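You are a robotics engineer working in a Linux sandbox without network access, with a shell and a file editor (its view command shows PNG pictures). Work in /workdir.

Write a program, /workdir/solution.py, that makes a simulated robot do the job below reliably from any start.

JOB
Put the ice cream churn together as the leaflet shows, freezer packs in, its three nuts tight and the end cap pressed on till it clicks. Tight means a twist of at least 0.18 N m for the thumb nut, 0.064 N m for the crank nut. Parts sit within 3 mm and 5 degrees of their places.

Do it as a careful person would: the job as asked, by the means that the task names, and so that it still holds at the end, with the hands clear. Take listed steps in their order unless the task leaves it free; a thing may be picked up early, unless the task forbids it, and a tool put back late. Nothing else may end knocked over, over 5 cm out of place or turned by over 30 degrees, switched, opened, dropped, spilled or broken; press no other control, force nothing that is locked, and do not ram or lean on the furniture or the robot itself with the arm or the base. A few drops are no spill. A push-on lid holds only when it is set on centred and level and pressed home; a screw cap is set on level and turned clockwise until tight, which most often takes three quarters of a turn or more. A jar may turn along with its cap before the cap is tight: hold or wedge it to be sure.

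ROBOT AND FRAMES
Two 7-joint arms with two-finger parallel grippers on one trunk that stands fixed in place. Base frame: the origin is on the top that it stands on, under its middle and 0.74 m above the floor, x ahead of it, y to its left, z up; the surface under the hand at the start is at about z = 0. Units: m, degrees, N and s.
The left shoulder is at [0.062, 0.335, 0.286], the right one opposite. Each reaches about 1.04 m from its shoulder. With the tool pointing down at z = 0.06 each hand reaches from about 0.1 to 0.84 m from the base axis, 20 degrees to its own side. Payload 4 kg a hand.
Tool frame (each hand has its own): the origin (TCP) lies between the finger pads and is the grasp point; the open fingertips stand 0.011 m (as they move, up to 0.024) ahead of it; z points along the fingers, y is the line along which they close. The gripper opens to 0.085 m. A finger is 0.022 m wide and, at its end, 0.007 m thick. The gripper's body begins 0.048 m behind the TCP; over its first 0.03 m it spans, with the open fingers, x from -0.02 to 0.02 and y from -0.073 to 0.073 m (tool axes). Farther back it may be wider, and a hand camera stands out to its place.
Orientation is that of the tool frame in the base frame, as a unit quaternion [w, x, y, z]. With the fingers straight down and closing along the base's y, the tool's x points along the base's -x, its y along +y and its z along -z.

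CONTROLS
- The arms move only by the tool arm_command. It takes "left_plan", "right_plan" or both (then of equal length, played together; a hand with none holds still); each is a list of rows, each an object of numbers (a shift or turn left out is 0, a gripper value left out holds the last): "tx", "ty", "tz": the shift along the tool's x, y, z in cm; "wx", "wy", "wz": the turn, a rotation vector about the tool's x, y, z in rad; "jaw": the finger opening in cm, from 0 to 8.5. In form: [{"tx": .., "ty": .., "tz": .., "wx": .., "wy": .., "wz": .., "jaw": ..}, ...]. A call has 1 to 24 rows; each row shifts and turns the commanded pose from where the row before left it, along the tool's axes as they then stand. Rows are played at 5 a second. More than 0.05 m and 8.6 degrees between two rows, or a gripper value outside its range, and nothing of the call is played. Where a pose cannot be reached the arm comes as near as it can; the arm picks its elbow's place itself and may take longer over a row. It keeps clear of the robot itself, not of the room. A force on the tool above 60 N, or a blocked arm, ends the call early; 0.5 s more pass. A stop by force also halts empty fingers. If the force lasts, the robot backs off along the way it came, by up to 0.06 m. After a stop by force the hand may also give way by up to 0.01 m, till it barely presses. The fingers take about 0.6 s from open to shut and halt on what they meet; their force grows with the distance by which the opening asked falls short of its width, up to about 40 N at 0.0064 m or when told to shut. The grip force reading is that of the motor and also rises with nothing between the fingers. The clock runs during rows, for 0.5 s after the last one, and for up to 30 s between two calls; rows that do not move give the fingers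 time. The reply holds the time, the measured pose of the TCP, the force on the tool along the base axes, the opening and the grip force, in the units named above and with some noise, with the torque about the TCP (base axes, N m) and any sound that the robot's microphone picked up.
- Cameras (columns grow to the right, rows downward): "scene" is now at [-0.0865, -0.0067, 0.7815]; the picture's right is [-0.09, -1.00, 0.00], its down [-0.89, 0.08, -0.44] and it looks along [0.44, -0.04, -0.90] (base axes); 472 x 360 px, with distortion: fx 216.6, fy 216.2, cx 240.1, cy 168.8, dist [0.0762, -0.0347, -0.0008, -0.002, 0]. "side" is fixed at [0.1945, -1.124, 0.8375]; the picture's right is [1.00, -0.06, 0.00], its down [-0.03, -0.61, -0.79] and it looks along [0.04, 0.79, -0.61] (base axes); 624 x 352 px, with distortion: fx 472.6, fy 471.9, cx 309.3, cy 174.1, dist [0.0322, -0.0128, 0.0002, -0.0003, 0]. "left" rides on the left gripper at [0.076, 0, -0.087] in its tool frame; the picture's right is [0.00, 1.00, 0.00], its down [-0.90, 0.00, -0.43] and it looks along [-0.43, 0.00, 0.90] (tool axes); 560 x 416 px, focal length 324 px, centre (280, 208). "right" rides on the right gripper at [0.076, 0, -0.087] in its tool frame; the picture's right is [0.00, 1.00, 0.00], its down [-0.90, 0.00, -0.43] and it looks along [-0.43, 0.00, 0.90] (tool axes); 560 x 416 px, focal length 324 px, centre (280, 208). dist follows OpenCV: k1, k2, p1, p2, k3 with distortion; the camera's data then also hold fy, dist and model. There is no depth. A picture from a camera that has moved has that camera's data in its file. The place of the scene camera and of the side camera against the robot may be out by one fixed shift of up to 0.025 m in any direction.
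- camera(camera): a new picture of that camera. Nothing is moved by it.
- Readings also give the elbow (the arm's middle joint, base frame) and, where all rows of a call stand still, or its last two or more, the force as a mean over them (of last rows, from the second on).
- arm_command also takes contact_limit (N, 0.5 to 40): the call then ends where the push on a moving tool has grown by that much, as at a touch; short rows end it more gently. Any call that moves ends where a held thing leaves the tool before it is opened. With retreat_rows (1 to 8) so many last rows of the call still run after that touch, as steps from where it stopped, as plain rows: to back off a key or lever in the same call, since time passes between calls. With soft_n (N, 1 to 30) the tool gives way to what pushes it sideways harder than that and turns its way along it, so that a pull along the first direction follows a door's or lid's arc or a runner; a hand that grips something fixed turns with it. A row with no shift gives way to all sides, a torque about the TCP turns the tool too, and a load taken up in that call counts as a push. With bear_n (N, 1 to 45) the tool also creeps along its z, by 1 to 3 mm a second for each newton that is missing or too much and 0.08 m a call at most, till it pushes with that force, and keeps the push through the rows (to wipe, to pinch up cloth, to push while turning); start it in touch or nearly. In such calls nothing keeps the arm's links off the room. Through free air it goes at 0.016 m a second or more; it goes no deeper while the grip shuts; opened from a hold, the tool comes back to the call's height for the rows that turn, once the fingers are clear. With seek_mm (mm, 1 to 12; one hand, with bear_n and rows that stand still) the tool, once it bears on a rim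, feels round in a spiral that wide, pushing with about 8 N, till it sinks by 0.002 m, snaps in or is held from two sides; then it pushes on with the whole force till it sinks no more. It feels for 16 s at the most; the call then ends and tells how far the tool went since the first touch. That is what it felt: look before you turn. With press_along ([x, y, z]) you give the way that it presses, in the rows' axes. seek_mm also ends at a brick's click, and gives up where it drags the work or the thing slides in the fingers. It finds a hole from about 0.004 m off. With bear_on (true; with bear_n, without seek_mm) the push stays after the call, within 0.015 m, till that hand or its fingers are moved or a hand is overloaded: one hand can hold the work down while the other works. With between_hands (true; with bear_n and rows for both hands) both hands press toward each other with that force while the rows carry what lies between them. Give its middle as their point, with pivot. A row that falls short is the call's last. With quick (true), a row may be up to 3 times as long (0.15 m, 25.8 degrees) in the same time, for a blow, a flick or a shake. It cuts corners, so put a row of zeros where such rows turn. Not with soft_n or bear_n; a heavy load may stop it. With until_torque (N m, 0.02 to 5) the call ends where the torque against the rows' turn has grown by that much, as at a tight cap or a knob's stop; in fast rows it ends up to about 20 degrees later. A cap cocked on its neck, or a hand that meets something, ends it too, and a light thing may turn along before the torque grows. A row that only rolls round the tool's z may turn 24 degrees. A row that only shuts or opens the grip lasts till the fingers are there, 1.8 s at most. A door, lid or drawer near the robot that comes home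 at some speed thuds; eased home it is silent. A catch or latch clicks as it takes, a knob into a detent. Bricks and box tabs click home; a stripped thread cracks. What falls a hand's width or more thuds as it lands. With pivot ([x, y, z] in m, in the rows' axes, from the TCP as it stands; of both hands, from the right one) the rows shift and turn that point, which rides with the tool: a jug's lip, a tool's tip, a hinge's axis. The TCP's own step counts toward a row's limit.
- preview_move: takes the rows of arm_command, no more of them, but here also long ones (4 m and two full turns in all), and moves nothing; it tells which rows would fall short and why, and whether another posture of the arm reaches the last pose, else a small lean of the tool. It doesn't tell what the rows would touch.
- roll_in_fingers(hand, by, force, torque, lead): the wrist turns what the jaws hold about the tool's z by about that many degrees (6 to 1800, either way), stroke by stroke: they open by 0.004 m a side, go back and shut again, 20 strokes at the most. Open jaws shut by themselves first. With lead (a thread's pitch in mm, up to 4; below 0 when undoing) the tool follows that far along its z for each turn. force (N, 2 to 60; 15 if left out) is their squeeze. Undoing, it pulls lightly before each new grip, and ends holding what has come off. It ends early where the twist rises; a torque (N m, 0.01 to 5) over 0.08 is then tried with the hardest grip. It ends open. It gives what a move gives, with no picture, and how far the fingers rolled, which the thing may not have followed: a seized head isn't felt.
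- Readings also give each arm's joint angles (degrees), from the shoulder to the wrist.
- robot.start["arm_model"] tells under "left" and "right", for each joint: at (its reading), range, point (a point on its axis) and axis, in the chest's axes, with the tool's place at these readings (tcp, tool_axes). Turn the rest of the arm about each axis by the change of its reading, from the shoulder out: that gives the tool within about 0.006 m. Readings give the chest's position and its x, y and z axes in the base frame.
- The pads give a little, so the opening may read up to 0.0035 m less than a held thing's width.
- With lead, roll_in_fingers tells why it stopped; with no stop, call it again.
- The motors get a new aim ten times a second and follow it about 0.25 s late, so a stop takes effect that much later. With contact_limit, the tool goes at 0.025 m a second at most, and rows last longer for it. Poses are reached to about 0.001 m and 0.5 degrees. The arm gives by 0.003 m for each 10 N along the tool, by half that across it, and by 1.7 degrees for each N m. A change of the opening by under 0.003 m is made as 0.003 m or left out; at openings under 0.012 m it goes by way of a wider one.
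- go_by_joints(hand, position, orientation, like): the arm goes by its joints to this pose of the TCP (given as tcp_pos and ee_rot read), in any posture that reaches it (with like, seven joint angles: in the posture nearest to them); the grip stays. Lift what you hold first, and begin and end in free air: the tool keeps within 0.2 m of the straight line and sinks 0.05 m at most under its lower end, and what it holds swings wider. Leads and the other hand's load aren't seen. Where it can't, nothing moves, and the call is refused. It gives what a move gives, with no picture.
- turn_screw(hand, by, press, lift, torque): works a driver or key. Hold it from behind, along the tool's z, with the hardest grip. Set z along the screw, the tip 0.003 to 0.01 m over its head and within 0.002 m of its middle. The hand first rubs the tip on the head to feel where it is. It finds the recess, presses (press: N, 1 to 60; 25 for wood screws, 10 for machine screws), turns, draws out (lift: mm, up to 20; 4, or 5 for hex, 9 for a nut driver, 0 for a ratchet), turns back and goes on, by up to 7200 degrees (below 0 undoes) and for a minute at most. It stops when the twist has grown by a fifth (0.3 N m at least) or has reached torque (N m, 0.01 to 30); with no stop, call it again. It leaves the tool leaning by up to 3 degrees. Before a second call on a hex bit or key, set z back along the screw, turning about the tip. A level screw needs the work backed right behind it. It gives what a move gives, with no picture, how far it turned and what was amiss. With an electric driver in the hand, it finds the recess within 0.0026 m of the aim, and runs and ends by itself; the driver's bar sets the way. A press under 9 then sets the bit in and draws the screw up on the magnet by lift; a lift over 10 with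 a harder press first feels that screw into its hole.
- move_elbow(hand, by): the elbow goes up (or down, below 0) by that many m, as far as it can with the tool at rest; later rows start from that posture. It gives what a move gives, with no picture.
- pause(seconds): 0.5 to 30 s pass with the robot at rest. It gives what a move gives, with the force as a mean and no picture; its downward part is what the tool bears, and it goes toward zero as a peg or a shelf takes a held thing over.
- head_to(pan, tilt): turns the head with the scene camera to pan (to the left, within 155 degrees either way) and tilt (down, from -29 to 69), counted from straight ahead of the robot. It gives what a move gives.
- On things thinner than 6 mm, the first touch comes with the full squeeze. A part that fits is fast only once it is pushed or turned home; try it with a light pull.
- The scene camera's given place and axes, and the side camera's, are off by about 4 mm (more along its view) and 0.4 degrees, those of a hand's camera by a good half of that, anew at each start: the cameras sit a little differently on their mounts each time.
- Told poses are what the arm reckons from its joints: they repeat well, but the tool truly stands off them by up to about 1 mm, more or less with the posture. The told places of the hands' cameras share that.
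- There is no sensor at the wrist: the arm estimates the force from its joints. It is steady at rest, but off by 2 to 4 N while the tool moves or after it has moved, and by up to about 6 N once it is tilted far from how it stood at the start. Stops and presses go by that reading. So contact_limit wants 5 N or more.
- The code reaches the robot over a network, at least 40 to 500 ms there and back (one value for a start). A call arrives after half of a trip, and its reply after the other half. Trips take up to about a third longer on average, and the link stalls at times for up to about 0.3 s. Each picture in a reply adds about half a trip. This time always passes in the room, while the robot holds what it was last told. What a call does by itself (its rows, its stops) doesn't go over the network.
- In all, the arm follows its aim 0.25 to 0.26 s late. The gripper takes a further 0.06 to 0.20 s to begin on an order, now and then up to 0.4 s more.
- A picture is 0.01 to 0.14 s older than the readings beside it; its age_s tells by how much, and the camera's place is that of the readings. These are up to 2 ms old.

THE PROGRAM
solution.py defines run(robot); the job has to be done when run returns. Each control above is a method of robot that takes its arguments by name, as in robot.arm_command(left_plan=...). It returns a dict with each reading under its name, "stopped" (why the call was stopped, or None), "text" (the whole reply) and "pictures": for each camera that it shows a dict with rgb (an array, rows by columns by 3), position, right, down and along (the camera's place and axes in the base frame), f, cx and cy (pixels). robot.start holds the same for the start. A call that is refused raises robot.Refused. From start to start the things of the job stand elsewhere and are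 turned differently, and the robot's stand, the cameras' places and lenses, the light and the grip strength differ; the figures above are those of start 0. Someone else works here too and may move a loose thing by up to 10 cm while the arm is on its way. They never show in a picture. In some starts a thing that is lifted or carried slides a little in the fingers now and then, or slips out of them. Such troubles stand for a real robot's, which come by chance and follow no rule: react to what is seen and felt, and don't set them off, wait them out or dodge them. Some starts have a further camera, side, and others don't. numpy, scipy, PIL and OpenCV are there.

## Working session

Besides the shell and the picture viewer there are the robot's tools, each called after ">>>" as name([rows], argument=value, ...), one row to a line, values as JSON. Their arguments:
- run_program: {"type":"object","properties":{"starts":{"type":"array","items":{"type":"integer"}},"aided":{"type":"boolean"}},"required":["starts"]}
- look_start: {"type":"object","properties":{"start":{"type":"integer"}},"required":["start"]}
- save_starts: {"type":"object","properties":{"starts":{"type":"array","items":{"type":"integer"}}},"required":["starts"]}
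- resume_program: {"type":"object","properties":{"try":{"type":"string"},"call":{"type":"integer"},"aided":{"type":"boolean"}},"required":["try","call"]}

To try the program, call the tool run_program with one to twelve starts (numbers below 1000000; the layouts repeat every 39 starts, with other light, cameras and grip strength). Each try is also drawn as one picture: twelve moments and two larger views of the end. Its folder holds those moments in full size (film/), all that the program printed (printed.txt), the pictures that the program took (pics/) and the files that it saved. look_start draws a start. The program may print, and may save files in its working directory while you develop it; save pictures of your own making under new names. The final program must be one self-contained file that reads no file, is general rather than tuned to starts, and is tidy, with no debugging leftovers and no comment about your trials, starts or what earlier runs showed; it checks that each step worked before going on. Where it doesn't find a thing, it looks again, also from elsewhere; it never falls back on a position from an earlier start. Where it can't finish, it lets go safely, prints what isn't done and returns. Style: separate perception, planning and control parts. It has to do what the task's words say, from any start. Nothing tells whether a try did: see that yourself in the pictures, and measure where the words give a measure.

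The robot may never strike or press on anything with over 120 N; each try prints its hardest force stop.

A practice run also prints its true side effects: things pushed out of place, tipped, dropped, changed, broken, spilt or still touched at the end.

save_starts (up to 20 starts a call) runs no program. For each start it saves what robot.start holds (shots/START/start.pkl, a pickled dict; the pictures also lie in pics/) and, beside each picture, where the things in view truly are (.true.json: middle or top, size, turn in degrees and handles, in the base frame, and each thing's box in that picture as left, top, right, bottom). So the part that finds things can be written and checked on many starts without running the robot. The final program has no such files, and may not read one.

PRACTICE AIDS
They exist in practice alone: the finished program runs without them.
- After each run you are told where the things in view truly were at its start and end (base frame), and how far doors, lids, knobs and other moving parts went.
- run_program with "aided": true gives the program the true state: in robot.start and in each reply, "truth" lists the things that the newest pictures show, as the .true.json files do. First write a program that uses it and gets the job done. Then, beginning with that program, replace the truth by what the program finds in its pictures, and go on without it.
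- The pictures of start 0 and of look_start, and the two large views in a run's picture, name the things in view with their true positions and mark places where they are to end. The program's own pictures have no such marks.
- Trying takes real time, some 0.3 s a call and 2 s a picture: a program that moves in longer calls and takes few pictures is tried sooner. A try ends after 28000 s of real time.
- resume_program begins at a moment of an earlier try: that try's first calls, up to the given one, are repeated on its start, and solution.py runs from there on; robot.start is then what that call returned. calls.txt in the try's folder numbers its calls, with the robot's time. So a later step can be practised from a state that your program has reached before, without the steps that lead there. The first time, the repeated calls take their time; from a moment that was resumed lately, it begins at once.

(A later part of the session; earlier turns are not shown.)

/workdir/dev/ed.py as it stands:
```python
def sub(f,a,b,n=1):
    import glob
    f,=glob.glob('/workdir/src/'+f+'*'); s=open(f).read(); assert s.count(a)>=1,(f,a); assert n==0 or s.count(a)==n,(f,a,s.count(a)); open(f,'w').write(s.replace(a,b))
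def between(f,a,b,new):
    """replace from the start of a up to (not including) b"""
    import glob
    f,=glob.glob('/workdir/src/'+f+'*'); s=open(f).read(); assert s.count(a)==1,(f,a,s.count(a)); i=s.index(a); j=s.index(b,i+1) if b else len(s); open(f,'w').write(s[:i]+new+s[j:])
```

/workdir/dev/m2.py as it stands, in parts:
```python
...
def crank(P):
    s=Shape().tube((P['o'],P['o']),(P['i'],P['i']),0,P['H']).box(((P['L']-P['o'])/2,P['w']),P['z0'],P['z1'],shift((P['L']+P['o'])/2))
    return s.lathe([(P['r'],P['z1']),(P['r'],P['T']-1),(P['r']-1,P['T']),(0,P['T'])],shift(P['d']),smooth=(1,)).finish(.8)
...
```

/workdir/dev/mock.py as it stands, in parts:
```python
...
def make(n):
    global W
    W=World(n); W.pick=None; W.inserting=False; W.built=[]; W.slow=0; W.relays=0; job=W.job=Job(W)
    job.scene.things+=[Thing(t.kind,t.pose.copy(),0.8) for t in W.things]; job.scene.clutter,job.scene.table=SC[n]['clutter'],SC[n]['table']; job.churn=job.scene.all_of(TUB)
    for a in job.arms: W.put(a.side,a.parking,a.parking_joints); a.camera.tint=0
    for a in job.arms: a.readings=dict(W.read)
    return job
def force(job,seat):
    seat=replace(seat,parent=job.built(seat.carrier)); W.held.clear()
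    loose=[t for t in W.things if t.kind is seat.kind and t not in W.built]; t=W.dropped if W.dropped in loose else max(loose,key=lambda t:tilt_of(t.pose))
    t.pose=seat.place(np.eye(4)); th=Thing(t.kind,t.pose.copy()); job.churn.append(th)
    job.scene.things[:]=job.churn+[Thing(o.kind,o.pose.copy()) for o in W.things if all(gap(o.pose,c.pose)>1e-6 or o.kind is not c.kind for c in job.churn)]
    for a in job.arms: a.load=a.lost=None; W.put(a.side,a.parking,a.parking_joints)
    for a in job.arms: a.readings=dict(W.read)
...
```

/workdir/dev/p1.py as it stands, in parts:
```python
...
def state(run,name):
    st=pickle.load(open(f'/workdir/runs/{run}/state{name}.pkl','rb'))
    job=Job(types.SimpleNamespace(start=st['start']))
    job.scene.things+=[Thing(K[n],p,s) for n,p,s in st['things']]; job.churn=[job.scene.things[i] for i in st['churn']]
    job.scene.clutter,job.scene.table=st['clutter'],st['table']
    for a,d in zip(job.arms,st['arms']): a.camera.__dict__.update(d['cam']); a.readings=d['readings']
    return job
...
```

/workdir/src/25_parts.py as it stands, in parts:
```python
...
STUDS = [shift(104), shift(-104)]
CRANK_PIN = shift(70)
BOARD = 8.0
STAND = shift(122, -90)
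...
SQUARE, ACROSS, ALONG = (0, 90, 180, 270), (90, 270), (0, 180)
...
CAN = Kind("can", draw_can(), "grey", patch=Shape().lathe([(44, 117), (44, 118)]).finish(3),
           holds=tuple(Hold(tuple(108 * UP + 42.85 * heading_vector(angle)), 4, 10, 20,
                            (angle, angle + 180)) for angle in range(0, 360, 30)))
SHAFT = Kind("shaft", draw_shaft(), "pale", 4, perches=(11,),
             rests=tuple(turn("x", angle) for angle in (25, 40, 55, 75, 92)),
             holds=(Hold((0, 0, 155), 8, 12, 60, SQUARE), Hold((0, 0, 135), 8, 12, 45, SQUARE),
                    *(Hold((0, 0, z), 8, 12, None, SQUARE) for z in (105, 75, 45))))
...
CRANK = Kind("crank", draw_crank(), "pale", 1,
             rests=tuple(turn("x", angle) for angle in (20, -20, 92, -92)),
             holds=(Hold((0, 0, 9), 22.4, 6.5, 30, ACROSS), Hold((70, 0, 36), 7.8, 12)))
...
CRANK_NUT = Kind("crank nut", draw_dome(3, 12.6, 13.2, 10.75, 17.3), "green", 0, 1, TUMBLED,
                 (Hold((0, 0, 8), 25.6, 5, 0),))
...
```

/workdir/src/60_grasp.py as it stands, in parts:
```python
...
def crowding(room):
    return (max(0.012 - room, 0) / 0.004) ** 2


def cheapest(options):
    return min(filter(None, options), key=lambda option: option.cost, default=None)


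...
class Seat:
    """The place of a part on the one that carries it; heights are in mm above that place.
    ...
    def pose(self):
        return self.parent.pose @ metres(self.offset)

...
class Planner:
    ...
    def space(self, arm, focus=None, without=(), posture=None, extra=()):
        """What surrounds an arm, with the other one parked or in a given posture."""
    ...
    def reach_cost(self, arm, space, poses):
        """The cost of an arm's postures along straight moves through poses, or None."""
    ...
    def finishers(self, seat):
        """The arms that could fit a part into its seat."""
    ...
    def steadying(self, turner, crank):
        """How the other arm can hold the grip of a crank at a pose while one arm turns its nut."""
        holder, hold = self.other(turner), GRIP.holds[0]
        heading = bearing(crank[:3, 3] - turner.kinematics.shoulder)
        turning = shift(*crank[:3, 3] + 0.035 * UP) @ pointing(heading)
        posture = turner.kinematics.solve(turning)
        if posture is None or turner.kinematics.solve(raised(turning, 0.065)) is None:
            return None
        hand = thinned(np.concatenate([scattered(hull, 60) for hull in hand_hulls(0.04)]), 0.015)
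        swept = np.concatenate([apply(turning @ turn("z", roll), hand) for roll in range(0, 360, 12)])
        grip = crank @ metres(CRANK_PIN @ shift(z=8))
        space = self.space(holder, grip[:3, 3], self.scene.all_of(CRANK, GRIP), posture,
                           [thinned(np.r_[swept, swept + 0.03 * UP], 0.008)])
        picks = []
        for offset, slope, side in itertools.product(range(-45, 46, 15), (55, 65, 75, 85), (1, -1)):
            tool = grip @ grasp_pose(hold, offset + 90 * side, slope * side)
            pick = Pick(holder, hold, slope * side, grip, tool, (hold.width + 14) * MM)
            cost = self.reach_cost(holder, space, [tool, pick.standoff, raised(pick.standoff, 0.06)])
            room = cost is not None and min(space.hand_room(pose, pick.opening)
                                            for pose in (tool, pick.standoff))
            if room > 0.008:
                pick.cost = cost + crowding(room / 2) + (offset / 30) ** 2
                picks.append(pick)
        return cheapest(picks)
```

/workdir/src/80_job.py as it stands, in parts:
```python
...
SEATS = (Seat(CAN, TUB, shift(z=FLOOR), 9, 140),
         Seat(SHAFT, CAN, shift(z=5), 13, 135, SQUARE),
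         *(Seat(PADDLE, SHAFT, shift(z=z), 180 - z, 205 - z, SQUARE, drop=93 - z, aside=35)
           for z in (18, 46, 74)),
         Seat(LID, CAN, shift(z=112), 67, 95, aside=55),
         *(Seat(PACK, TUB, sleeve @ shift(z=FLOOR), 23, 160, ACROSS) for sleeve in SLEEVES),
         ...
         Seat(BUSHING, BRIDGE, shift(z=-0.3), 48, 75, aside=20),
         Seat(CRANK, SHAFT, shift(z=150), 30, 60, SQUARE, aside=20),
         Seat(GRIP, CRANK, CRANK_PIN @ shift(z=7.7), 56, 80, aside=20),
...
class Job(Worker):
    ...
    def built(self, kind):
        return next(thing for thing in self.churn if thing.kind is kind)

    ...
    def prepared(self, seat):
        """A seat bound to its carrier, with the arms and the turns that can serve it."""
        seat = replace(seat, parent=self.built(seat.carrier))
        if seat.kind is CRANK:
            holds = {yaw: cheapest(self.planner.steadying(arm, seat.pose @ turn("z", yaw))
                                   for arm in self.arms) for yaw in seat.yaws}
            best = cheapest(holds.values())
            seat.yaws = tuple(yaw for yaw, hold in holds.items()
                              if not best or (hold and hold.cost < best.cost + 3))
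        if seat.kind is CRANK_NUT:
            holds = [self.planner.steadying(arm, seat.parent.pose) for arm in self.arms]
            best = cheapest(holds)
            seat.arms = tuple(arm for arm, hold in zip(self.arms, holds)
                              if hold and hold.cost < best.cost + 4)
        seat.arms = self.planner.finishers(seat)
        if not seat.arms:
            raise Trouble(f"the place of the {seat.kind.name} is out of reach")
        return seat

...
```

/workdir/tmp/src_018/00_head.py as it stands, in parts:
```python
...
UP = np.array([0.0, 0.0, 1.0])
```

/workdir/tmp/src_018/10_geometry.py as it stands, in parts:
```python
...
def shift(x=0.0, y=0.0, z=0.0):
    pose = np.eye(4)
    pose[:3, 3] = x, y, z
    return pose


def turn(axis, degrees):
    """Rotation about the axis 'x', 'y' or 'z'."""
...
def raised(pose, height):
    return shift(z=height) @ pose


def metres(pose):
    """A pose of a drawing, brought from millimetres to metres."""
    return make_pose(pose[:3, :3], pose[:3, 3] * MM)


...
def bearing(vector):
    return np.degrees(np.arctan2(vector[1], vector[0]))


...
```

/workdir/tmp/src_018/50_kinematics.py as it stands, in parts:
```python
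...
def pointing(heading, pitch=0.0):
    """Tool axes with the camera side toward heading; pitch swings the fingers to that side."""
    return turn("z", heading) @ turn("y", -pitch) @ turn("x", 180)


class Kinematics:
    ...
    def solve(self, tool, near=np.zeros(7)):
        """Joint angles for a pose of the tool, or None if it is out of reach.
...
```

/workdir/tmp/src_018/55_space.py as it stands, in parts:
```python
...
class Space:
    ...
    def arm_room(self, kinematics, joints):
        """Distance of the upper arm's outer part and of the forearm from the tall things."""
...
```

```bash
cd /workdir; cat dev/mock.py
```

```text
# kinematic mock with perfect perception: mock.py [-v] [-pSLIP] [-sSEED] [-kNAME] starts
from lib import *
import types,traceback,os
K={k.name:k for k in SEARCH_ORDER}; SC=pickle.load(open('/workdir/tmp/scenes.pkl','rb'))
OPT={a[1]:a[2:] for a in sys.argv[1:] if a[0]=='-'}; V='v' in OPT; PS=float(OPT.get('p',0)); SEED=int(OPT.get('s',0))
W=None
def say(*a):
    W.log.append(' '.join(map(str,a)))
    if V: print('   ',*a)
def f3(p): return str(np.round(np.array(p)*1000).astype(int))
class World:
    class Refused(Exception): pass
    def __init__(s,n):
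        s.n=n; s.start=SC[n]['start']; s.read={k:v for k,v in s.start.items() if k not in('pictures','arm_model')}; s.read['stopped']=None; s.read['text']=''
        s.things=[Thing(K[k],p.copy()) for k,p,_ in SC[n]['things']]; s.held={}; s.rng=np.random.default_rng(n+1000*SEED); s.log=[]; s.slip=None; s.hits={}; s.calls=0; s.free=None; s.drops=[]; s.dropped=None
    def arm(s,side): return s.job.arms[side=='right']
    def pose(s,side):
        w,x,y,z=s.read[side+'_ee_rot']; return make_pose(Rotation.from_quat([x,y,z,w]).as_matrix(),s.read[side+'_tcp_pos'])
    def put(s,side,tool,q):
        x,y,z,w=Rotation.from_matrix(tool[:3,:3]).as_quat(); s.read=dict(s.read); s.read.update({side+'_ee_rot':[w,x,y,z],side+'_tcp_pos':tool[:3,3].copy(),side+'_joint angles':q})
        if side in s.held: t,ih=s.held[side]; t.pose=tool@ih
    def audit(s,side,tools,what):
        held=s.held.get(side,(None,))[0]; op=s.read[side+'_width']
        for t in s.things:
            if t is held or t is s.free: continue
            near=[T for T in tools if np.linalg.norm(T[:3,3]-t.middle)<0.3+t.kind.shape.radius]
            if not near: continue
            pts=apply(t.pose,t.kind.shape.coarse); pts=pts[pts[:,2]>0.009]
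            d=min(hand_solid(round(op/MM)).distance(T,pts) for T in near)
            if held and what=='swing': d=min(d,min(part_solid(held.kind).distance(T@s.held[side][1],pts) for T in near))
            if d<-0.0025: say('HIT',what,side,t.kind.name,round(d*1000)); s.hits[t.kind.name]=d
    def drop(s,side):
        t,_=s.held.pop(side); sc=s.job.scene; rests=list(t.kind.rests)
        if t.kind is PACK: rests=rests[:3]
        if t.kind in(PADDLE,LID): rests=rests[:1]
        for k in range(300):
            rest=rests[s.rng.integers(len(rests))]; c=t.middle*[1,1,0]+np.r_[s.rng.normal(0,0.03+k/3000,2),0]
            pose=shift(*c)@turn('z',s.rng.uniform(0,360))@shift(*-apply(rest,t.kind.shape.middle))@rest
            pose=sc.settle(t.kind.shape,set_on(t.kind.shape,pose,0.008)); 
            pts=np.concatenate([apply(o.pose,o.kind.shape.coarse) for o in s.things if o is not t]+MAST+[a.hulls()[0] for a in s.job.arms]+[scattered(c) for c in sc.clutter]); pts=pts[pts[:,2]>0.009]
            inside=any(part_solid(o.kind).distance(o.pose,apply(pose,t.kind.shape.coarse))<0 for o in s.things if o is not t and o.kind not in BOARDS) or any(Solid([c]).distance(np.eye(4),apply(pose,t.kind.shape.coarse))<0 for c in sc.clutter+MAST[:1]+[a.hulls()[0] for a in s.job.arms])
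            if not inside and sc.on_table(c,0.03) and part_solid(t.kind).distance(pose,pts)>0.001 and hand_solid(round(s.read[side+'_width']/MM)).distance(s.pose(side),apply(pose,t.kind.shape.coarse))>0: break
        t.pose=pose; s.slip=None; s.dropped=t; s.read[side+'_width']=0.0; say('DROP',t.kind.name,f3(t.middle),round(tilt_of(pose))); s.drops.append(round(tilt_of(pose)))
        return dict(s.read,stopped='the held thing left the tool')
    def jaw(s,side,w):
        s.read=dict(s.read); T=s.pose(side); op=s.read[side+'_width']
        if w>op: s.held.pop(side,None)
        elif side not in s.held:
            for t in s.things:
                if not t.kind.loose or gap(t.pose,T)>0.3 or (t.kind is CRANK and t in s.built): continue
                p=apply(inverse(T)@t.pose,t.kind.shape.fine); tip=fingertip(op)
                p=p[(abs(p[:,0])<0.011)&(abs(p[:,1])<op/2)&(p[:,2]<tip)&(p[:,2]>tip-0.038)]
                if len(p) and 2*abs(p[:,1]).max()>w:
                    if s.pick is None or gap(s.pick.part,t.pose)>0.002: say('HIT jaw closes on',t.kind.name); s.hits['jaw']=1
                    else:
                        w=(s.pick.hold.width-0.4)*MM
                        if s.pick.hold is not None and t not in s.built: s.held[side]=(t,inverse(T)@t.pose); s.slip=side if s.rng.random()<PS*(len(s.drops)<1) else None
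                        break
        else: w=op
        s.read[side+'_width']=w
    def arm_command(s,left_plan=None,right_plan=None,**o):
        side='left' if left_plan else 'right'; kin=s.arm(side).kinematics; s.calls+=1; tools=[]; stopped=None
        for row in left_plan or right_plan:
            if 'jaw' in row: s.jaw(side,row['jaw']/100)
            step=np.array([row.get(k,0) for k in('tx','ty','tz','wx','wy','wz')])/[100,100,100,1,1,1]
            if not step.any(): tools.append(s.pose(side)); continue
            T=s.pose(side)@nudge(step); q=kin.solve(T,np.array(s.read[side+'_joint angles']))
            if q is None: q=kin.solve(T)
            if q is None: say('ROW OUT OF RANGE',f3(T[:3,3])); q=s.read[side+'_joint angles']; s.hits['range']=1
            s.put(side,T,q); tools.append(T)
            if s.slip==side and side in s.held and T[2,3]>0.07 and s.rng.random()<0.5: return s.drop(side)
        if not s.inserting: s.audit(side,tools[::2]+tools[-1:],'row')
        return dict(s.read)
    def go_by_joints(s,hand,like,**o):
        kin=s.arm(hand).kinematics; s.calls+=1
        s.audit(hand,[kin.forward(q)[2] for q in joint_path(np.array(s.read[hand+'_joint angles']),np.array(like))[::2]],'swing')
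        if s.slip==hand and hand in s.held: return s.drop(hand)
        s.put(hand,kin.forward(np.array(like))[2],np.array(like)); return dict(s.read)
def wrapm(cls,name):
    def deco(f):
        old=getattr(cls,name); setattr(cls,name,lambda self,*a,**k:f(old,self,*a,**k))
    return deco
def sees(v,p):
    l=apply(inverse(v.camera),p); return l[2]>0.05 and abs(l[0]/l[2])<0.8 and abs(l[1]/l[2])<0.6
def unknown(scene,kind): return [t for t in W.things if t.kind is kind and all(gap(t.pose,o.pose)>0.002 for o in scene.all_of(kind))]
Worker.look=lambda self,arm:types.SimpleNamespace(tool=arm.pose,camera=arm.pose@arm.camera.mount,opening=arm.opening)
Worker.check_load=lambda self,arm,view:None
def find(self,kind,views,near=None,reach=0.13):
    c=[t for t in unknown(self,kind) if any(sees(v,t.middle) for v in views) and (near is None or np.linalg.norm((t.middle-near)[:2])<reach)]
    return Thing(kind,c[0].pose.copy(),0.8) if c else None
Scene.find=find
def update(self,thing,views,reach=0.13):
    if not sees(views[0],thing.middle): say('NOT IN VIEW',thing.kind.name); W.hits['view']=1
    t=min((t for t in W.things if t.kind is thing.kind),key=lambda t:gap(t.pose,thing.pose))
    if gap(t.pose,thing.pose)>reach: return False
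    thing.pose=t.pose.copy(); return True
Scene.update=update
Job.refit=lambda self,arm,view,thing,spread,pose=None:types.SimpleNamespace(pose=thing.pose if pose is None else pose,support=0.8,count=100)
def lower(self,arm,seat):
    W.inserting=True; W.slip=None; arm.glide(self.over_seat(arm,seat,0)); W.inserting=False; return True
Job.lower=lower
def screw(self,arm,seat,nut): arm.set_jaw(0.034)
Job.screw=screw
def press(self,force,**o): self.heard_click=True
Arm.press=press
@wrapm(Worker,'close_on')
def _(old,self,pick):
    W.pick=pick; W.free=min(W.things,key=lambda t:gap(t.pose,pick.part))
    try: old(self,pick)
    finally: W.pick=W.free=None
@wrapm(Worker,'let_go')
def _(old,self,arm,pose):
    t=W.held[arm.side][0]; old(self,arm,pose); t.pose=pose.copy()
@wrapm(Planner,'transfer')
def _(old,self,things,seat):
    t0=time.process_time(); t=old(self,things,seat); dt=time.process_time()-t0; W.slow=max(W.slow,dt)
    say('plan',*([t.pick.arm.side,f3(t.thing.middle),'tilt',round(tilt_of(t.thing.pose)),'pitch',t.pick.pitch,'hold',t.thing.kind.holds.index(t.pick.hold),f'cost {t.cost:.1f}','final' if t.goals.final else f'to {f3(t.goal[:3,3])} tilt {tilt_of(t.goal):.0f}'] if t else ['NONE']),f'{dt:.1f}s'); return t
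@wrapm(Worker,'put_down')
def _(old,self,arm,goal): W.relays+=1; old(self,arm,goal)
_i=Exception.__init__
def _t(self,*a): _i(self,*a); say('TROUBLE',*a)
Trouble.__init__=_t
def make(n):
    global W
    W=World(n); W.pick=None; W.inserting=False; W.built=[]; W.slow=0; W.relays=0; job=W.job=Job(W)
    job.scene.things+=[Thing(t.kind,t.pose.copy(),0.8) for t in W.things]; job.scene.clutter,job.scene.table=SC[n]['clutter'],SC[n]['table']; job.churn=job.scene.all_of(TUB)
    for a in job.arms: W.put(a.side,a.parking,a.parking_joints); a.camera.tint=0
    for a in job.arms: a.readings=dict(W.read)
    return job
def force(job,seat):
    seat=replace(seat,parent=job.built(seat.carrier)); W.held.clear()
    loose=[t for t in W.things if t.kind is seat.kind and t not in W.built]; t=W.dropped if W.dropped in loose else max(loose,key=lambda t:tilt_of(t.pose))
    t.pose=seat.place(np.eye(4)); th=Thing(t.kind,t.pose.copy()); job.churn.append(th)
    job.scene.things[:]=job.churn+[Thing(o.kind,o.pose.copy()) for o in W.things if all(gap(o.pose,c.pose)>1e-6 or o.kind is not c.kind for c in job.churn)]
    for a in job.arms: a.load=a.lost=None; W.put(a.side,a.parking,a.parking_joints)
    for a in job.arms: a.readings=dict(W.read)
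def trial(n):
    job=make(n); t0=time.process_time(); bad=0
    for i,seat in enumerate(SEATS):
        W.log=[]; W.hits={}; W.drops=[]; W.dropped=None; W.slow=0; W.relays=0; fail=None; c0=W.calls
        if V: print('==',seat.kind.name)
        if 'k' in OPT and seat.kind.name.replace(' ','') not in OPT['k'].split(','): force(job,seat)
        else:
            try: job.persist(partial(job.install_next,len(job.churn)+1),int(OPT.get('t',4)))
            except (Trouble,Failure) as e: fail=str(e)
            except Exception: fail=traceback.format_exc()
            tr=[l for l in W.log if l.startswith('TROUBLE') and 'slipped' not in l]
            if fail or W.hits or W.slow>15 or W.relays>2 or tr:
                print(n,seat.kind.name,'FAIL '+fail if fail else 'ok',[l for l in W.log if l.startswith('DROP')],list(dict.fromkeys(l for l in W.log if l.startswith(('HIT','ROW','NOT'))))[:3],list(dict.fromkeys(l[8:] for l in tr if l[8:]!=fail))[:2],f'relays {W.relays} slow {W.slow:.0f}',flush=True)
                pickle.dump(dict(n=n,step=i,things=[(t.kind.name,t.pose) for t in job.scene.things],churn=[job.scene.things.index(t) for t in job.churn],read=W.read,log=W.log,load=[a.load and (a.load.thing.kind.name,a.load.thing.kind.holds.index(a.load.hold),a.load.in_hand) for a in job.arms]),open(f'/workdir/tmp/mock/{SEED}_{n}_{i}.pkl','wb'))
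            if fail: force(job,seat); bad+=1
        W.built=[t for t in W.things if any(t.kind is c.kind and gap(t.pose,c.pose)<0.012 for c in job.churn)]
        for t in W.built: t.pose=min(job.churn,key=lambda c:gap(t.pose,c.pose)+(c.kind is not t.kind)).pose.copy()
    try: job.withdraw()
    except Trouble as e: print(n,'withdraw',e)
    return bad,time.process_time()-t0
def case(name):
    d=pickle.load(open(f'/workdir/tmp/mock/{name}.pkl','rb')); job=make(d['n'])
    job.scene.things[:]=[Thing(K[k],p) for k,p in d['things']]; job.churn=[job.scene.things[i] for i in d['churn']]; W.things=[Thing(t.kind,t.pose.copy()) for t in job.scene.things]; W.read=d['read']
    W.built=[W.things[i] for i in d['churn']]
    for a,l in zip(job.arms,d['load']):
        a.readings=dict(W.read)
        if l: a.load=Load(Thing(K[l[0]],a.pose@l[2]),K[l[0]].holds[l[1]],l[2]); t=Thing(K[l[0]],a.part); W.things.append(t); W.held[a.side]=(t,l[2])
    job.log=d['log']; job.step=d['step']; return job
if __name__=='__main__':
    os.makedirs('/workdir/tmp/mock',exist_ok=True); R=[trial(n) for n in [int(a) for a in sys.argv[1:] if a[0]!='-']]
    print('fails',sum(r[0] for r in R),'of',len(R),'runs; cpu',[round(r[1]) for r in R])
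```

```bash
cd /workdir; cat dev/lg.sh; dev/lg.sh 018_start63 "step 15" 50 220; cat src/50_kinematics.py src/55_space.py
```

```text
#!/bin/bash
# lg.sh run from-pattern lines width [r: keep refits]
sed -E 's/: the force on the tool changed.*tool got//' /workdir/runs/$1/log.txt | grep -v -E "${5:-    refit}" | awk -v p="$2" '$0~p{f=1} f' | head -${3:-60} | cut -c1-${4:-200}
== step 15 crank call 369 t 1166 real 1880 rss 210
  plan left [264.1 -134.1 40.0] pitch 0 hold 0 cost 0.56 final 0.2s
  update v71 crank True [-0.8 1.9 0.0][-0.0 0.0 -0.0] tilt 0.000586 score 0.787
  update v72 crank True [0.1 -0.0 -0.0][0.0 -0.0 -0.0] tilt 0.000333 score 0.727
  plan left [263.5 -132.2 40.0] pitch 0 hold 0 cost 0.504 final 0.2s
  close left w 22
  grip 380 w 22 [0.3 -0.3 -0.2][0.1 0.1 0.1]
  inhand v73 [0.3 0.0 -1.5][-0.0 1.1 -0.1] sup 0.818 235
  # 388 arm_ l {'contact_limit': 7} F [1.3 -0.9 -0.4]  stopped in row 6 (left hand)
  lower True short 1.39 [0.1 -0.6 1.4][-0.0 0.0 -0.2]
  measure v74 crank [-0.3 0.4 2.8][-2.7 -1.3 -0.6] sup 0.729 292
== step 16 crank grip call 391 t 1207 real 1928 rss 210
  plan left [409.2 -142.8 30.5] pitch 0 hold 0 cost 0.511 final 1.8s
  update v75 crank grip True [-0.7 0.7 -0.0][-0.0 -0.0 -0.0] tilt 0.000304 score 0.666
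  plan left [408.5 -142.0 30.5] pitch 0 hold 0 cost 0.528 final 1.9s
  close left w 23.2
  grip 397 w 23.2 [1.1 -0.7 0.9][-0.2 0.3 0.3]
  inhand v76 [0.5 0.0 -0.7][-0.1 -0.2 -0.0] sup 0.752 221
  # 405 arm_ l {'contact_limit': 7} F [0.6 -0.6 1.3]  stopped in row 8 (left hand)
  lower True short -1.27 [0.4 1.2 -1.3][0.2 -0.2 0.0]
  measure v77 crank grip [1.2 -2.2 0.0][-1.5 -1.4 -0.0] sup 0.786 133
== step 17 crank nut call 408 t 1243 real 1980 rss 214
  TROUBLE 408 v77 the place of the crank nut is out of reach
== step 17 crank nut call 408 t 1243 real 1981 rss 214
  TROUBLE 408 v77 the place of the crank nut is out of reach
== step 17 crank nut call 408 t 1243 real 1981 rss 214
  TROUBLE 408 v77 the place of the crank nut is out of reach
== step 17 crank nut call 408 t 1243 real 1981 rss 214
  TROUBLE 408 v77 the place of the crank nut is out of reach
== step 17 crank nut call 408 t 1243 real 1981 rss 214
  TROUBLE 408 v77 the place of the crank nut is out of reach
== step 17 crank nut call 408 t 1243 real 1981 rss 214
  TROUBLE 408 v77 the place of the crank nut is out of reach
== step 17 crank nut call 408 t 1243 real 1982 rss 214
  TROUBLE 408 v77 the place of the crank nut is out of reach
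== step 17 crank nut call 408 t 1243 real 1982 rss 214
  TROUBLE 408 v77 the place of the crank nut is out of reach
== end 410 t 1251 real 1987 rss 214


# ======================================================================================
# Planning: postures of the arms
# ======================================================================================

def pointing(heading, pitch=0.0):
    """Tool axes with the camera side toward heading; pitch swings the fingers to that side."""
    return turn("z", heading) @ turn("y", -pitch) @ turn("x", 180)


class Kinematics:
    """An arm whose seven joints turn about z, y, z, y, z, y and z of the link before them."""

    AXES = "zyzyzyz"
    MARGIN = np.array([6, 6, 6, 4, 6, 4, 10])

    def __init__(self, model, chest):
        points = np.r_[np.array(model["point"])[1::2], [model["tcp"]]] + chest
        self.shoulder = points[0]
        self.lengths = np.linalg.norm(np.diff(points, axis=0), axis=1)
        self.low, self.high = np.array(model["range"]).T + [self.MARGIN, -self.MARGIN]
        frame, self.signs = np.eye(4), []
        for name, axis, angle in zip(self.AXES, model["axis"], model["at"]):
            self.signs.append(np.sign(frame[:3, "xyz".index(name)] @ axis))
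            frame = frame @ turn(name, self.signs[-1] * angle)
        self.flange = inverse(frame) @ make_pose(np.array(model["tool_axes"]).T, 0)

    def forward(self, joints):
        """The elbow, the wrist and the tool's pose."""
        frame, points = shift(*self.shoulder), []
        for index, (name, angle) in enumerate(zip(self.AXES, joints * np.array(self.signs))):
            frame = frame @ turn(name, angle)
            if name == "y":
                frame = frame @ shift(z=self.lengths[index // 2])
                points.append(frame[:3, 3])
        return points[0], points[1], frame @ self.flange

    def solve(self, tool, near=np.zeros(7)):
        """Joint angles for a pose of the tool, or None if it is out of reach.

        The elbow is up, and the wrist is turned the way that is nearer to a given posture.
        """
        upper, fore, hand = self.lengths
        reach = tool[:3, 3] - hand * tool[:3, 2] - self.shoulder
        distance = np.linalg.norm(reach)
        if not 0.25 < distance < upper + fore - 0.02 or np.hypot(*reach[:2]) < 0.07:
            return None
        bend = np.arccos((distance ** 2 - upper ** 2 - fore ** 2) / (2 * upper * fore))
        lean = np.arccos(reach[2] / distance) - np.arctan2(fore * np.sin(bend),
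                                                           upper + fore * np.cos(bend))
        swivel, lean, bend = bearing(reach), np.degrees(lean), np.degrees(bend)
        wrist = inverse(turn("z", swivel) @ turn("y", lean + bend)) @ tool @ self.flange.T
        twist = near[4] * self.signs[4]
        twist += wrap(bearing(wrist[:2, 2]) - twist, 180)
        wrist = turn("z", -twist) @ wrist
        nod = bearing(wrist[[2, 0], 2])
        roll = bearing((turn("y", -nod) @ wrist)[:2, 0])
        joints = np.array([swivel, lean, 0, bend, twist, nod, roll]) * self.signs
        fits = (joints > self.low).all() and (joints < self.high).all()
        return joints if fits and abs(swivel) < 130 else None

    def strain(self, joints):
        """A cost that grows near the limits of the joints."""
        margin = np.minimum(joints - self.low, self.high - joints)
        return (np.maximum(1 - margin / [20, 20, 20, 12, 20, 20, 50], 0) ** 2).sum()

    def hulls(self, joints, opening):
        """Convex pieces of the whole arm: base, upper arm, forearm and those of the hand."""
        elbow, wrist, tool = self.forward(joints)
        chain = [self.shoulder * [1, 1, 0], self.shoulder, elbow, wrist]
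        links = [rod(a, b + 0.04 * unit(b - a), LINK_RADIUS, 22) for a, b in zip(chain, chain[1:])]
        return links + [apply(tool, hull) for hull in hand_hulls(opening)]


# ======================================================================================
# Planning: room for a hand, its load and its arm
# ======================================================================================

class Solid:
    """A union of convex bodies whose distance from points can be told."""

    FAR = 0.03

    def __init__(self, hulls):
        planes = [np.unique(ConvexHull(hull).equations.round(5), axis=0) for hull in hulls]
        self.starts = np.cumsum([0] + [len(group) for group in planes[:-1]])
        self.planes = np.concatenate(planes).astype(np.float32)
        self.corners = np.concatenate(hulls)
        self.low, self.high = self.corners.min(0) - self.FAR, self.corners.max(0) + self.FAR

    def distance(self, pose, points):
        local = apply(inverse(pose), points).astype(np.float32)
        local = local[((local > self.low) & (local < self.high)).all(1)]
        heights = self.planes[:, :3] @ local.T + self.planes[:, 3:]
        return float(np.maximum.reduceat(heights, self.starts).min(initial=self.FAR))


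@lru_cache(maxsize=None)
def hand_solid(millimetres):
    return Solid(hand_hulls(millimetres * MM))


@lru_cache(maxsize=None)
def part_solid(kind):
    return Solid([kind.shape.corners])


def scattered(hull, count=400):
    """Points on the surface of a convex body."""
    faces = hull[ConvexHull(hull).simplices]
    weights = np.random.default_rng(0).dirichlet((1, 1, 1), count)
    return np.r_[hull, np.einsum("nk,nkj->nj", weights, faces[np.arange(count) % len(faces)])]


class Space:
    """The things round an arm as points, dense near a focus, and the floor under them."""

    def __init__(self, scene, things, fixtures, focus=None):
        self.scene, self.wall = scene, scene.wall
        groups = [*fixtures, *map(scattered, scene.clutter)]
        for thing in things:
            groups.append(apply(thing.pose, thing.kind.shape.coarse))
            if focus is not None:
                fine = apply(thing.pose, thing.kind.shape.fine)
                groups.append(fine[np.linalg.norm(fine - focus, axis=1) < 0.09])
        points = np.concatenate(groups)
        self.points = points[points[:, 2] > (BOARD + 1) * MM]
        self.tall = self.points[self.points[:, 2] > 0.2]
        if focus is not None:
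            self.points = self.points[np.linalg.norm(self.points - focus, axis=1) < 0.5]

    def floor_room(self, solid, pose):
        corners = apply(pose, solid.corners)
        corners = corners[corners[:, 2] < corners[:, 2].min() + BOARD * MM]
        around = 3 * MM * np.array([(1, 0, 0), (-1, 0, 0), (0, 1, 0), (0, -1, 0)])
        return (corners[:, 2] - self.scene.floor(corners + around[:, None])).min()

    def wall_room(self, solid, pose):
        return self.wall - (solid.corners @ pose[0, :3]).max() - pose[0, 3]

    def hand_room(self, tool, opening):
        hand = hand_solid(round(opening / MM))
        return min(hand.distance(tool, self.points), self.wall_room(hand, tool))

    def arm_room(self, kinematics, joints):
        """Distance of the upper arm's outer part and of the forearm from the tall things."""
        elbow, wrist, _ = kinematics.forward(joints)
        rooms = []
        for a, b in ((0.6 * kinematics.shoulder + 0.4 * elbow, elbow), (elbow, wrist)):
            along = np.clip((self.tall - a) @ (b - a) / ((b - a) @ (b - a)), 0, 1)
            rooms.append(np.linalg.norm(self.tall - a - along[:, None] * (b - a), axis=1).min())
        return min(*rooms, self.wall - max(wrist[0], elbow[0])) - LINK_RADIUS

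    def room(self, kinematics, joints, opening, load):
        """The least room of the hand, the arm and a load (kind, pose in the tool frame)."""
        tool = kinematics.forward(joints)[2]
        bodies = [(hand_solid(round(opening / MM)), tool)]
        if load:
            bodies.append((part_solid(load[0]), tool @ load[1]))
        rooms = [min(solid.distance(pose, self.points), self.floor_room(solid, pose),
                     self.wall_room(solid, pose)) for solid, pose in bodies]
        return min(*rooms, 4 * self.arm_room(kinematics, joints))

    def passable(self, kinematics, path, opening, load, room):
        """Whether a path keeps some room; with none asked for, it may lead out of a tight spot."""
        need = room or -np.inf
        for joints in path:
            here = self.room(kinematics, joints, opening, load)
            if here < need:
                return False
            need = room or min(max(need, here - 1.5 * MM), 2 * MM)
        return True


def joint_path(start, end):
    return np.linspace(start, end, int(abs(end - start)[:6].max() / 3 + abs(end - start)[6] / 12) + 2)


def hops(kinematics, start, end):
    """A move of the joints, cut up so that the tool keeps near a straight line in each piece."""
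    path = np.array([kinematics.forward(joints)[2][:3, 3] for joints in np.linspace(start, end, 9)])
    line = np.linspace(path[0], path[-1], 9)
    if np.linalg.norm(path - line, axis=1).max() < 0.13 and \
            path[:, 2].min() > line[:, 2].min() - 0.035:
        return [end]
    middle = (start + end) / 2
    return hops(kinematics, start, middle) + hops(kinematics, middle, end)


class Router:
    """Finds ways for an arm: straight up, across by the joints and straight down again."""

    TOP = 0.5

    def __init__(self, space, kinematics, opening, load):
        self.space, self.kinematics, self.opening, self.load = space, kinematics, opening, load

    def is_free(self, a, b, room):
        return self.space.passable(self.kinematics, joint_path(a, b), self.opening, self.load, room)

    def rises(self, joints, least=0.0):
        """Postures on the hand's way straight up, as (height, joints), from a least rise on."""
        tool = self.kinematics.forward(joints)[2]
        room = min(self.space.hand_room(tool, self.opening), 0.003) - 0.002
        found = [(tool[2, 3], joints)]
        for rise in np.arange(0.03, self.TOP - tool[2, 3], 0.03):
            above = self.kinematics.solve(raised(tool, rise), found[-1][1])
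            if above is None or abs(above - found[-1][1]).max() > 60 or self.space.hand_room(
                    raised(tool, rise), self.opening) < room:
                break
            found.append((tool[2, 3] + rise, above))
        return found[min(round(least / 0.03), len(found) - 1):]

    def across(self, starts, ends, room):
        """The lowest free move between two columns of postures, or None."""
        tried = set()
        for height in sorted(height for height, _ in starts + ends):
            pair = tuple(max(sum(z <= height for z, _ in column) - 1, 0) for column in (starts, ends))
            stops = [starts[pair[0]][1], ends[pair[1]][1]]
            if pair not in tried and self.is_free(*stops, room):
                return stops
            tried.add(pair)
        return None

    def climb(self, column, room):
        """A free move from a column of postures to one high above the table, or None."""
        foot = self.kinematics.shoulder * [1, 1, 0]
        angle = bearing(self.kinematics.forward(column[0][1])[2][:3, 3] - foot)
        for (_, low), aside, reach in itertools.product(column, (0, 30, -30), (0.33, 0.45)):
            place = foot + reach * heading_vector(angle + aside) + 0.42 * UP
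            high = self.kinematics.solve(shift(*place) @ pointing(angle + aside))
            if high is not None and self.is_free(low, high := np.r_[high[:6], low[6]], room):
                return [low, high]
        return None

    def route(self, joints, target, least=0.0):
        """The posture to rise to and those to swing through toward a target, or None."""
        end = self.kinematics.solve(target)
        if end is None or self.space.hand_room(target, self.opening) < 0:
            return None
        starts, ends = self.rises(joints, least), self.rises(end, least)
        for room in (0.02, 0.008, 0.002, 0):
            stops = self.across(starts, ends, room)
            if not stops and (out := self.climb(starts, room)) and (back := self.climb(ends, room)):
                stops = out + back[::-1] if self.is_free(out[1], back[1], room) else None
            if stops:
                return stops[0], [hop for a, b in zip(stops, stops[1:])
                                  for hop in hops(self.kinematics, a, b)]
        return None
```

```bash
cd /workdir/dev; export OMP_NUM_THREADS=1 OPENBLAS_NUM_THREADS=1; cat ed.py; cat > tmp1.py <<'E'
from p1 import *
job=state('018_start63','17'); cr=job.built(CRANK); print(cr.pose[:3,3],bearing(cr.pose[:3,0]))
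for a in job.arms:
    h=job.planner.steadying(a,cr.pose); print(a.side,h and h.cost)
    seat=replace(SEATS[16],parent=cr,arms=(a,)); print(seat.kind.name,job.planner.finishers(seat))
    heading = bearing(cr.pose[:3, 3] - a.kinematics.shoulder)
    for z in (0.03,0.045,0.08,0.1,0.115):
        t=shift(*cr.pose[:3, 3] + z * UP) @ pointing(heading); q=a.kinematics.solve(t); print(z,q, q is not None and job.planner.space(a).arm_room(a.kinematics,q))
job=state('018_start63','15'); seat=replace(SEATS[14],parent=job.built(SHAFT))
for yaw in range(0,360,10):
    print(yaw,round(bearing((seat.pose@turn('z',yaw))[:3,0])),[ (h:=job.planner.steadying(a,seat.pose@turn('z',yaw))) and round(h.cost,1) for a in job.arms])
E
python tmp1.py
```

```text
def sub(f,a,b,n=1):
    import glob
    f,=glob.glob('/workdir/src/'+f+'*'); s=open(f).read(); assert s.count(a)>=1,(f,a); assert n==0 or s.count(a)==n,(f,a,s.count(a)); open(f,'w').write(s.replace(a,b))
def between(f,a,b,new):
    """replace from the start of a up to (not including) b"""
    import glob
    f,=glob.glob('/workdir/src/'+f+'*'); s=open(f).read(); assert s.count(a)==1,(f,a,s.count(a)); i=s.index(a); j=s.index(b,i+1) if b else len(s); open(f,'w').write(s[:i]+new+s[j:])
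[0.3347 0.2578 0.1671] 122.0459771141476
left None
crank nut (<lib.Arm object at 0x7f248be1e660>,)
0.03 [ 15.8061   5.4588   0.     123.5625   0.0002  50.9783   0.0003] 0.08001181174276656
0.045 [ 15.8061   3.9849   0.     121.7997   0.0002  54.215    0.0003] 0.08156256080331939
0.08 [ 15.8061   1.0709   0.     117.3817   0.0002  61.5469   0.0003] 0.08467957945122762
0.1 [ 15.8061  -0.2777   0.     114.6739   0.0002  65.6033   0.0004] 0.08553860719220166
0.115 [ 15.8061  -1.1452   0.     112.5583   0.0002  68.5865   0.0004] 0.08459937829273129
right 4.248298609267399
crank nut ()
0.03 [65.3932 53.3314 -0.     42.2158  0.0028 84.4529 -0.0094] 0.04925336416996285
0.045 [65.3932 53.0983 -0.     39.9583  0.0028 86.9435 -0.0092] 0.04925042572470651
0.08 [65.3932 53.1184 -0.     33.5358  0.0028 93.3459 -0.0089] 0.049250608015133236
0.1 [65.3932 53.6175 -0.     28.8365  0.0028 97.5462 -0.0087] 0.04925943560488822
0.115 None False
0 -57 [np.float64(3.6), None]
10 -47 [np.float64(3.7), None]
20 -37 [np.float64(4.5), None]
30 -27 [np.float64(5.3), None]
40 -17 [None, None]
50 -7 [None, None]
60 3 [None, None]
70 13 [None, None]
80 23 [None, None]
90 33 [None, None]
100 43 [None, None]
110 53 [None, None]
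120 63 [None, np.float64(5.3)]
130 73 [None, np.float64(4.6)]
140 83 [None, np.float64(4.1)]
150 93 [None, np.float64(3.8)]
160 103 [None, np.float64(3.5)]
170 113 [None, np.float64(3.8)]
180 123 [None, np.float64(4.6)]
190 133 [None, None]
200 143 [None, None]
210 153 [None, None]
220 163 [None, None]
230 173 [None, None]
240 -177 [None, None]
250 -167 [None, None]
260 -157 [None, None]
270 -147 [None, None]
280 -137 [None, None]
290 -127 [np.float64(5.6), None]
300 -117 [np.float64(6.7), np.float64(10.1)]
310 -107 [np.float64(6.2), None]
320 -97 [np.float64(5.1), None]
330 -87 [np.float64(4.3), None]
340 -77 [np.float64(3.8), None]
350 -67 [np.float64(3.3), None]
```

```bash
cd /workdir/dev; export OMP_NUM_THREADS=1 OPENBLAS_NUM_THREADS=1; python - <<'E'
from ed import *
sub('60','''        turning = shift(*crank[:3, 3] + 0.035 * UP) @ pointing(heading)
        posture = turner.kinematics.solve(turning)
        if posture is None or turner.kinematics.solve(raised(turning, 0.065)) is None:
            return None
''','''        turning = shift(*crank[:3, 3] + 0.035 * UP) @ pointing(heading)
        strain = self.reach_cost(turner, self.space(turner), [turning, raised(turning, 0.08)])
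        if strain is None:
            return None
        posture = turner.kinematics.solve(turning)
''')
sub('60','pick.cost = cost + crowding(room / 2) + (offset / 30) ** 2','pick.cost = strain + cost + crowding(room / 2) + (offset / 30) ** 2')
E
cat > tmp1.py <<'E'
from mock import *
for n in range(39):
    if n not in SC: continue
    job=make(n)
    for seat in SEATS[:14]: force(job,seat)
    seat=replace(SEATS[14],parent=job.built(SHAFT)); t0=time.time()
    row=''
    for b in range(-180,180,10):
        p=shift(*seat.pose[:3,3])@turn('z',b)
        hs=[job.planner.steadying(a,p) for a in job.arms]
        row+='.LRB'[bool(hs[0])+2*bool(hs[1])]
    print(n,seat.pose[:2,3].round(2),row,round(time.time()-t0))
E
ls -la ../tmp/scenes.pkl; timeout 550 python tmp1.py
```

```text
-rw-r--r-- 1 agent agent 60002907 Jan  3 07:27 ../tmp/scenes.pkl
0 [ 0.27 -0.03] .........LLLLLLLL...RRRRRRRR........ 9
1 [0.28 0.1 ] .........LLLLLLLL....RRRRRRRR....... 8
2 [ 0.28 -0.03] .........LLLLLLL....RRRRRRRR........ 8
3 [0.29 0.26] ........LLLLLLLLL......RRRRRRRRR.... 8
4 [ 0.29 -0.05] .........LLLLLLL....RRRRRRRR........ 8
5 [0.28 0.16] ..R.......LLLLLLL.....RRRRRRRR...... 8
6 [ 0.3  -0.14] ........LLLLLLL.....RRRRRRRR........ 8
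7 [0.29 0.11] .........LLLLLLLL...RRRRRRRRR....... 8
8 [ 0.32 -0.04] ........LLLLLLLL.....RRRRRRRR....... 8
9 [ 0.25 -0.05] .........LLLLLLLL...RRRRRRRR........ 8
10 [ 0.27 -0.14] ........LLLLLLLL....RRRRRRRR........ 8
11 [0.33 0.15] .........LLLLLLLL.....RRRRRRRR...... 7
12 [0.29 0.15] .........LLLLLLLL.....RRRRRRRR...... 7
13 [ 0.27 -0.05] .........LLLLLLLL...RRRRRRRR........ 7
14 [0.3  0.06] .........LLLLLLLL....RRRRRRRR....... 8
15 [0.24 0.17] ..........LLLLLLL....RRRRRRRR....... 8
16 [0.27 0.25] ........LLLLLLLLL.....RRRRRRRRR..... 9
17 [0.24 0.06] .........LLLLLLLL...RRRRRRRR........ 8
18 [ 0.29 -0.12] .L......LLLLLLL.....RRRRRRRR........ 8
19 [0.31 0.27] .........LLLLLLL.................... 5
20 [ 0.33 -0.04] ........LLLLLLLL.....RRRRRRRR....... 10
21 [ 0.3  -0.03] ........LLLLLLLLL...RRRRRRRRR....... 10
22 [ 0.27 -0.04] .........LLLLLLL....RRRRRRRR........ 9
23 [ 0.31 -0.03] ........LLLLLLLLL...RRRRRRRRR....... 8
24 [0.34 0.26] ........L.LLLLLL.................... 5
25 [ 0.29 -0.13] ........LLLLLLL.....RRRRRRRR........ 8
26 [ 0.28 -0.14] ........LLLLLLLL....RRRRRRRR........ 8
27 [0.28 0.26] ........LLLLLLLLL.....R.RRRRRRR..... 9
28 [ 0.29 -0.04] ........LLLLLLLL....RRRRRRRRR....... 9
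29 [ 0.25 -0.06] .........LLLLLLLL...RRRRRRRR........ 8
30 [ 0.28 -0.05] .........LLLLLLL....RRRRRRRR........ 9
31 [ 0.33 -0.04] ........LLLLLLLL.....RRRRRRRR....... 9
32 [ 0.3  -0.13] ........LLLLLLL.....RRRRRRRR........ 9
33 [0.29 0.16] .........LLLLLLLL.....RRRRRRRR...... 8
34 [ 0.27 -0.05] .........LLLLLLL....RRRRRRRR........ 8
35 [0.26 0.2 ] ..........LLLLLLLL...RRRRRRRRR...... 8
36 [ 0.27 -0.03] .........LLLLLLL....RRRRRRRR........ 8
38 [ 0.27 -0.04] .........LLLLLLLL...RRRRRRRR........ 8
```

```bash
cd /workdir/dev; export OMP_NUM_THREADS=1 OPENBLAS_NUM_THREADS=1; python - <<'E'
from ed import *
between('80','''        if seat.kind is CRANK:
            holds = {yaw''','        if seat.kind is CRANK_NUT:','''        if seat.kind is SHAFT:
            costs = self.planner.crank_costs(seat.pose @ metres(HUB), seat.yaws)
            seat.yaws = tuple(min(costs, key=costs.get) + yaw for yaw in SQUARE)
        if seat.kind is CRANK:
            costs = self.planner.crank_costs(seat.pose, seat.yaws)
            seat.yaws = tuple(yaw for yaw in costs if costs[yaw] <= min(costs.values()) + 3)
''')
sub('80','Seat(SHAFT, CAN, shift(z=5), 13, 135, SQUARE)','Seat(SHAFT, CAN, shift(z=5), 13, 135)')
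sub('80','Seat(CRANK, SHAFT, shift(z=150), 30','Seat(CRANK, SHAFT, HUB, 30')
sub('25','CRANK_PIN = shift(70)\n','HUB, CRANK_PIN = shift(z=150), shift(70)\n')
s=open('/workdir/src/60_grasp.py').read()
s+='''
    def crank_costs(self, hub, yaws):
        """For turns of a crank about its hub, the cost of holding it while its nut is tightened."""
        holds = [cheapest(self.steadying(arm, hub @ turn("z", yaw)) for arm in self.arms)
                 for yaw in yaws]
        return {yaw: hold.cost if hold else np.inf for yaw, hold in zip(yaws, holds)}
'''
open('/workdir/src/60_grasp.py','w').write(s)
E
cat > tmp1.py <<'E'
from mock import *
for n in (19,24,3,5,18,27):
    job=make(n); force(job,SEATS[0]); t0=time.time(); seat=job.prepared(SEATS[1])
    print(n,[round(bearing((seat.pose@turn('z',y))[:3,0])) for y in seat.yaws],time.time()-t0)
E
python tmp1.py; cd ..; dev/lg.sh 018_start39 "step 2" 40 200
```

```text
19 [-60, 30, 120, -150] 2.934406280517578
24 [-60, 30, 120, -150] 2.9305880069732666
3 [-60, 30, 120, -150] 5.13112211227417
5 [-75, 15, 105, -165] 4.8367369174957275
18 [75, 165, -105, -15] 4.975193738937378
27 [-45, 45, 135, -135] 5.349766492843628
== step 2 shaft call 47 t 116 real 272 rss 206
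  plan left [462.7 149.0 101.0] pitch 0 hold 0 cost 0.197 final 0.4s
  update v16 shaft True [-0.5 0.6 0.0][0.0 -0.0 0.2] tilt 0.00181 score 0.724
  plan left [462.2 149.7 101.0] pitch 0 hold 0 cost 0.267 final 0.4s
  close left w 8.1
  grip 54 w 8.1 [0.1 0.5 -0.5][-0.1 -0.1 0.1]
  # 56 go_b l {} F [0.2 1.4 0.5]  stopped (left hand): the held thing left the tool; the commanded pose is now the measured one
  TROUBLE 56 v16 the shaft slipped out of the fingers
  swing left [40.6 16.9 1.9 83.0 -0.4 80.1 -12.7] [60.3 16.0 0.0 85.3 -0.1 78.5 1.8]
  found v20 shaft [468.4 134.7 98.0] tilt 0.000164 0.509
== step 2 shaft call 66 t 147 real 303 rss 206
  plan left [468.4 134.7 98.0] pitch 0 hold 0 cost 0.254 final 0.3s
  update v21 shaft True [-158.6 -155.1 1.9][57.6 97.6 109.8] tilt 89.6 score 0.613
  update v22 shaft False [0.0 0.0 0.0][0.0 0.0 0.0] tilt 89.6 score 0.613
  TROUBLE 72 v22 the shaft is not where it was
  found v54 shaft [372.4 13.9 7.0] tilt 92.2 0.606
== step 2 shaft call 143 t 262 real 409 rss 260
  plan NONE 4.6s
  TROUBLE 143 v54 the shaft cannot be gripped where it lies
== step 2 shaft call 143 t 262 real 414 rss 260
  plan NONE 4.8s
  TROUBLE 143 v54 the shaft cannot be gripped where it lies
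== step 2 shaft call 143 t 262 real 419 rss 260
  plan NONE 4.7s
  TROUBLE 143 v54 the shaft cannot be gripped where it lies
== step 2 shaft call 143 t 262 real 424 rss 260
  plan NONE 4.7s
  TROUBLE 143 v54 the shaft cannot be gripped where it lies
== step 2 shaft call 143 t 262 real 429 rss 260
  plan NONE 4.3s
  TROUBLE 143 v54 the shaft cannot be gripped where it lies
== step 2 shaft call 143 t 262 real 433 rss 260
  plan NONE 4.5s
  TROUBLE 143 v54 the shaft cannot be gripped where it lies
== end 145 t 299 real 461 rss 260
```

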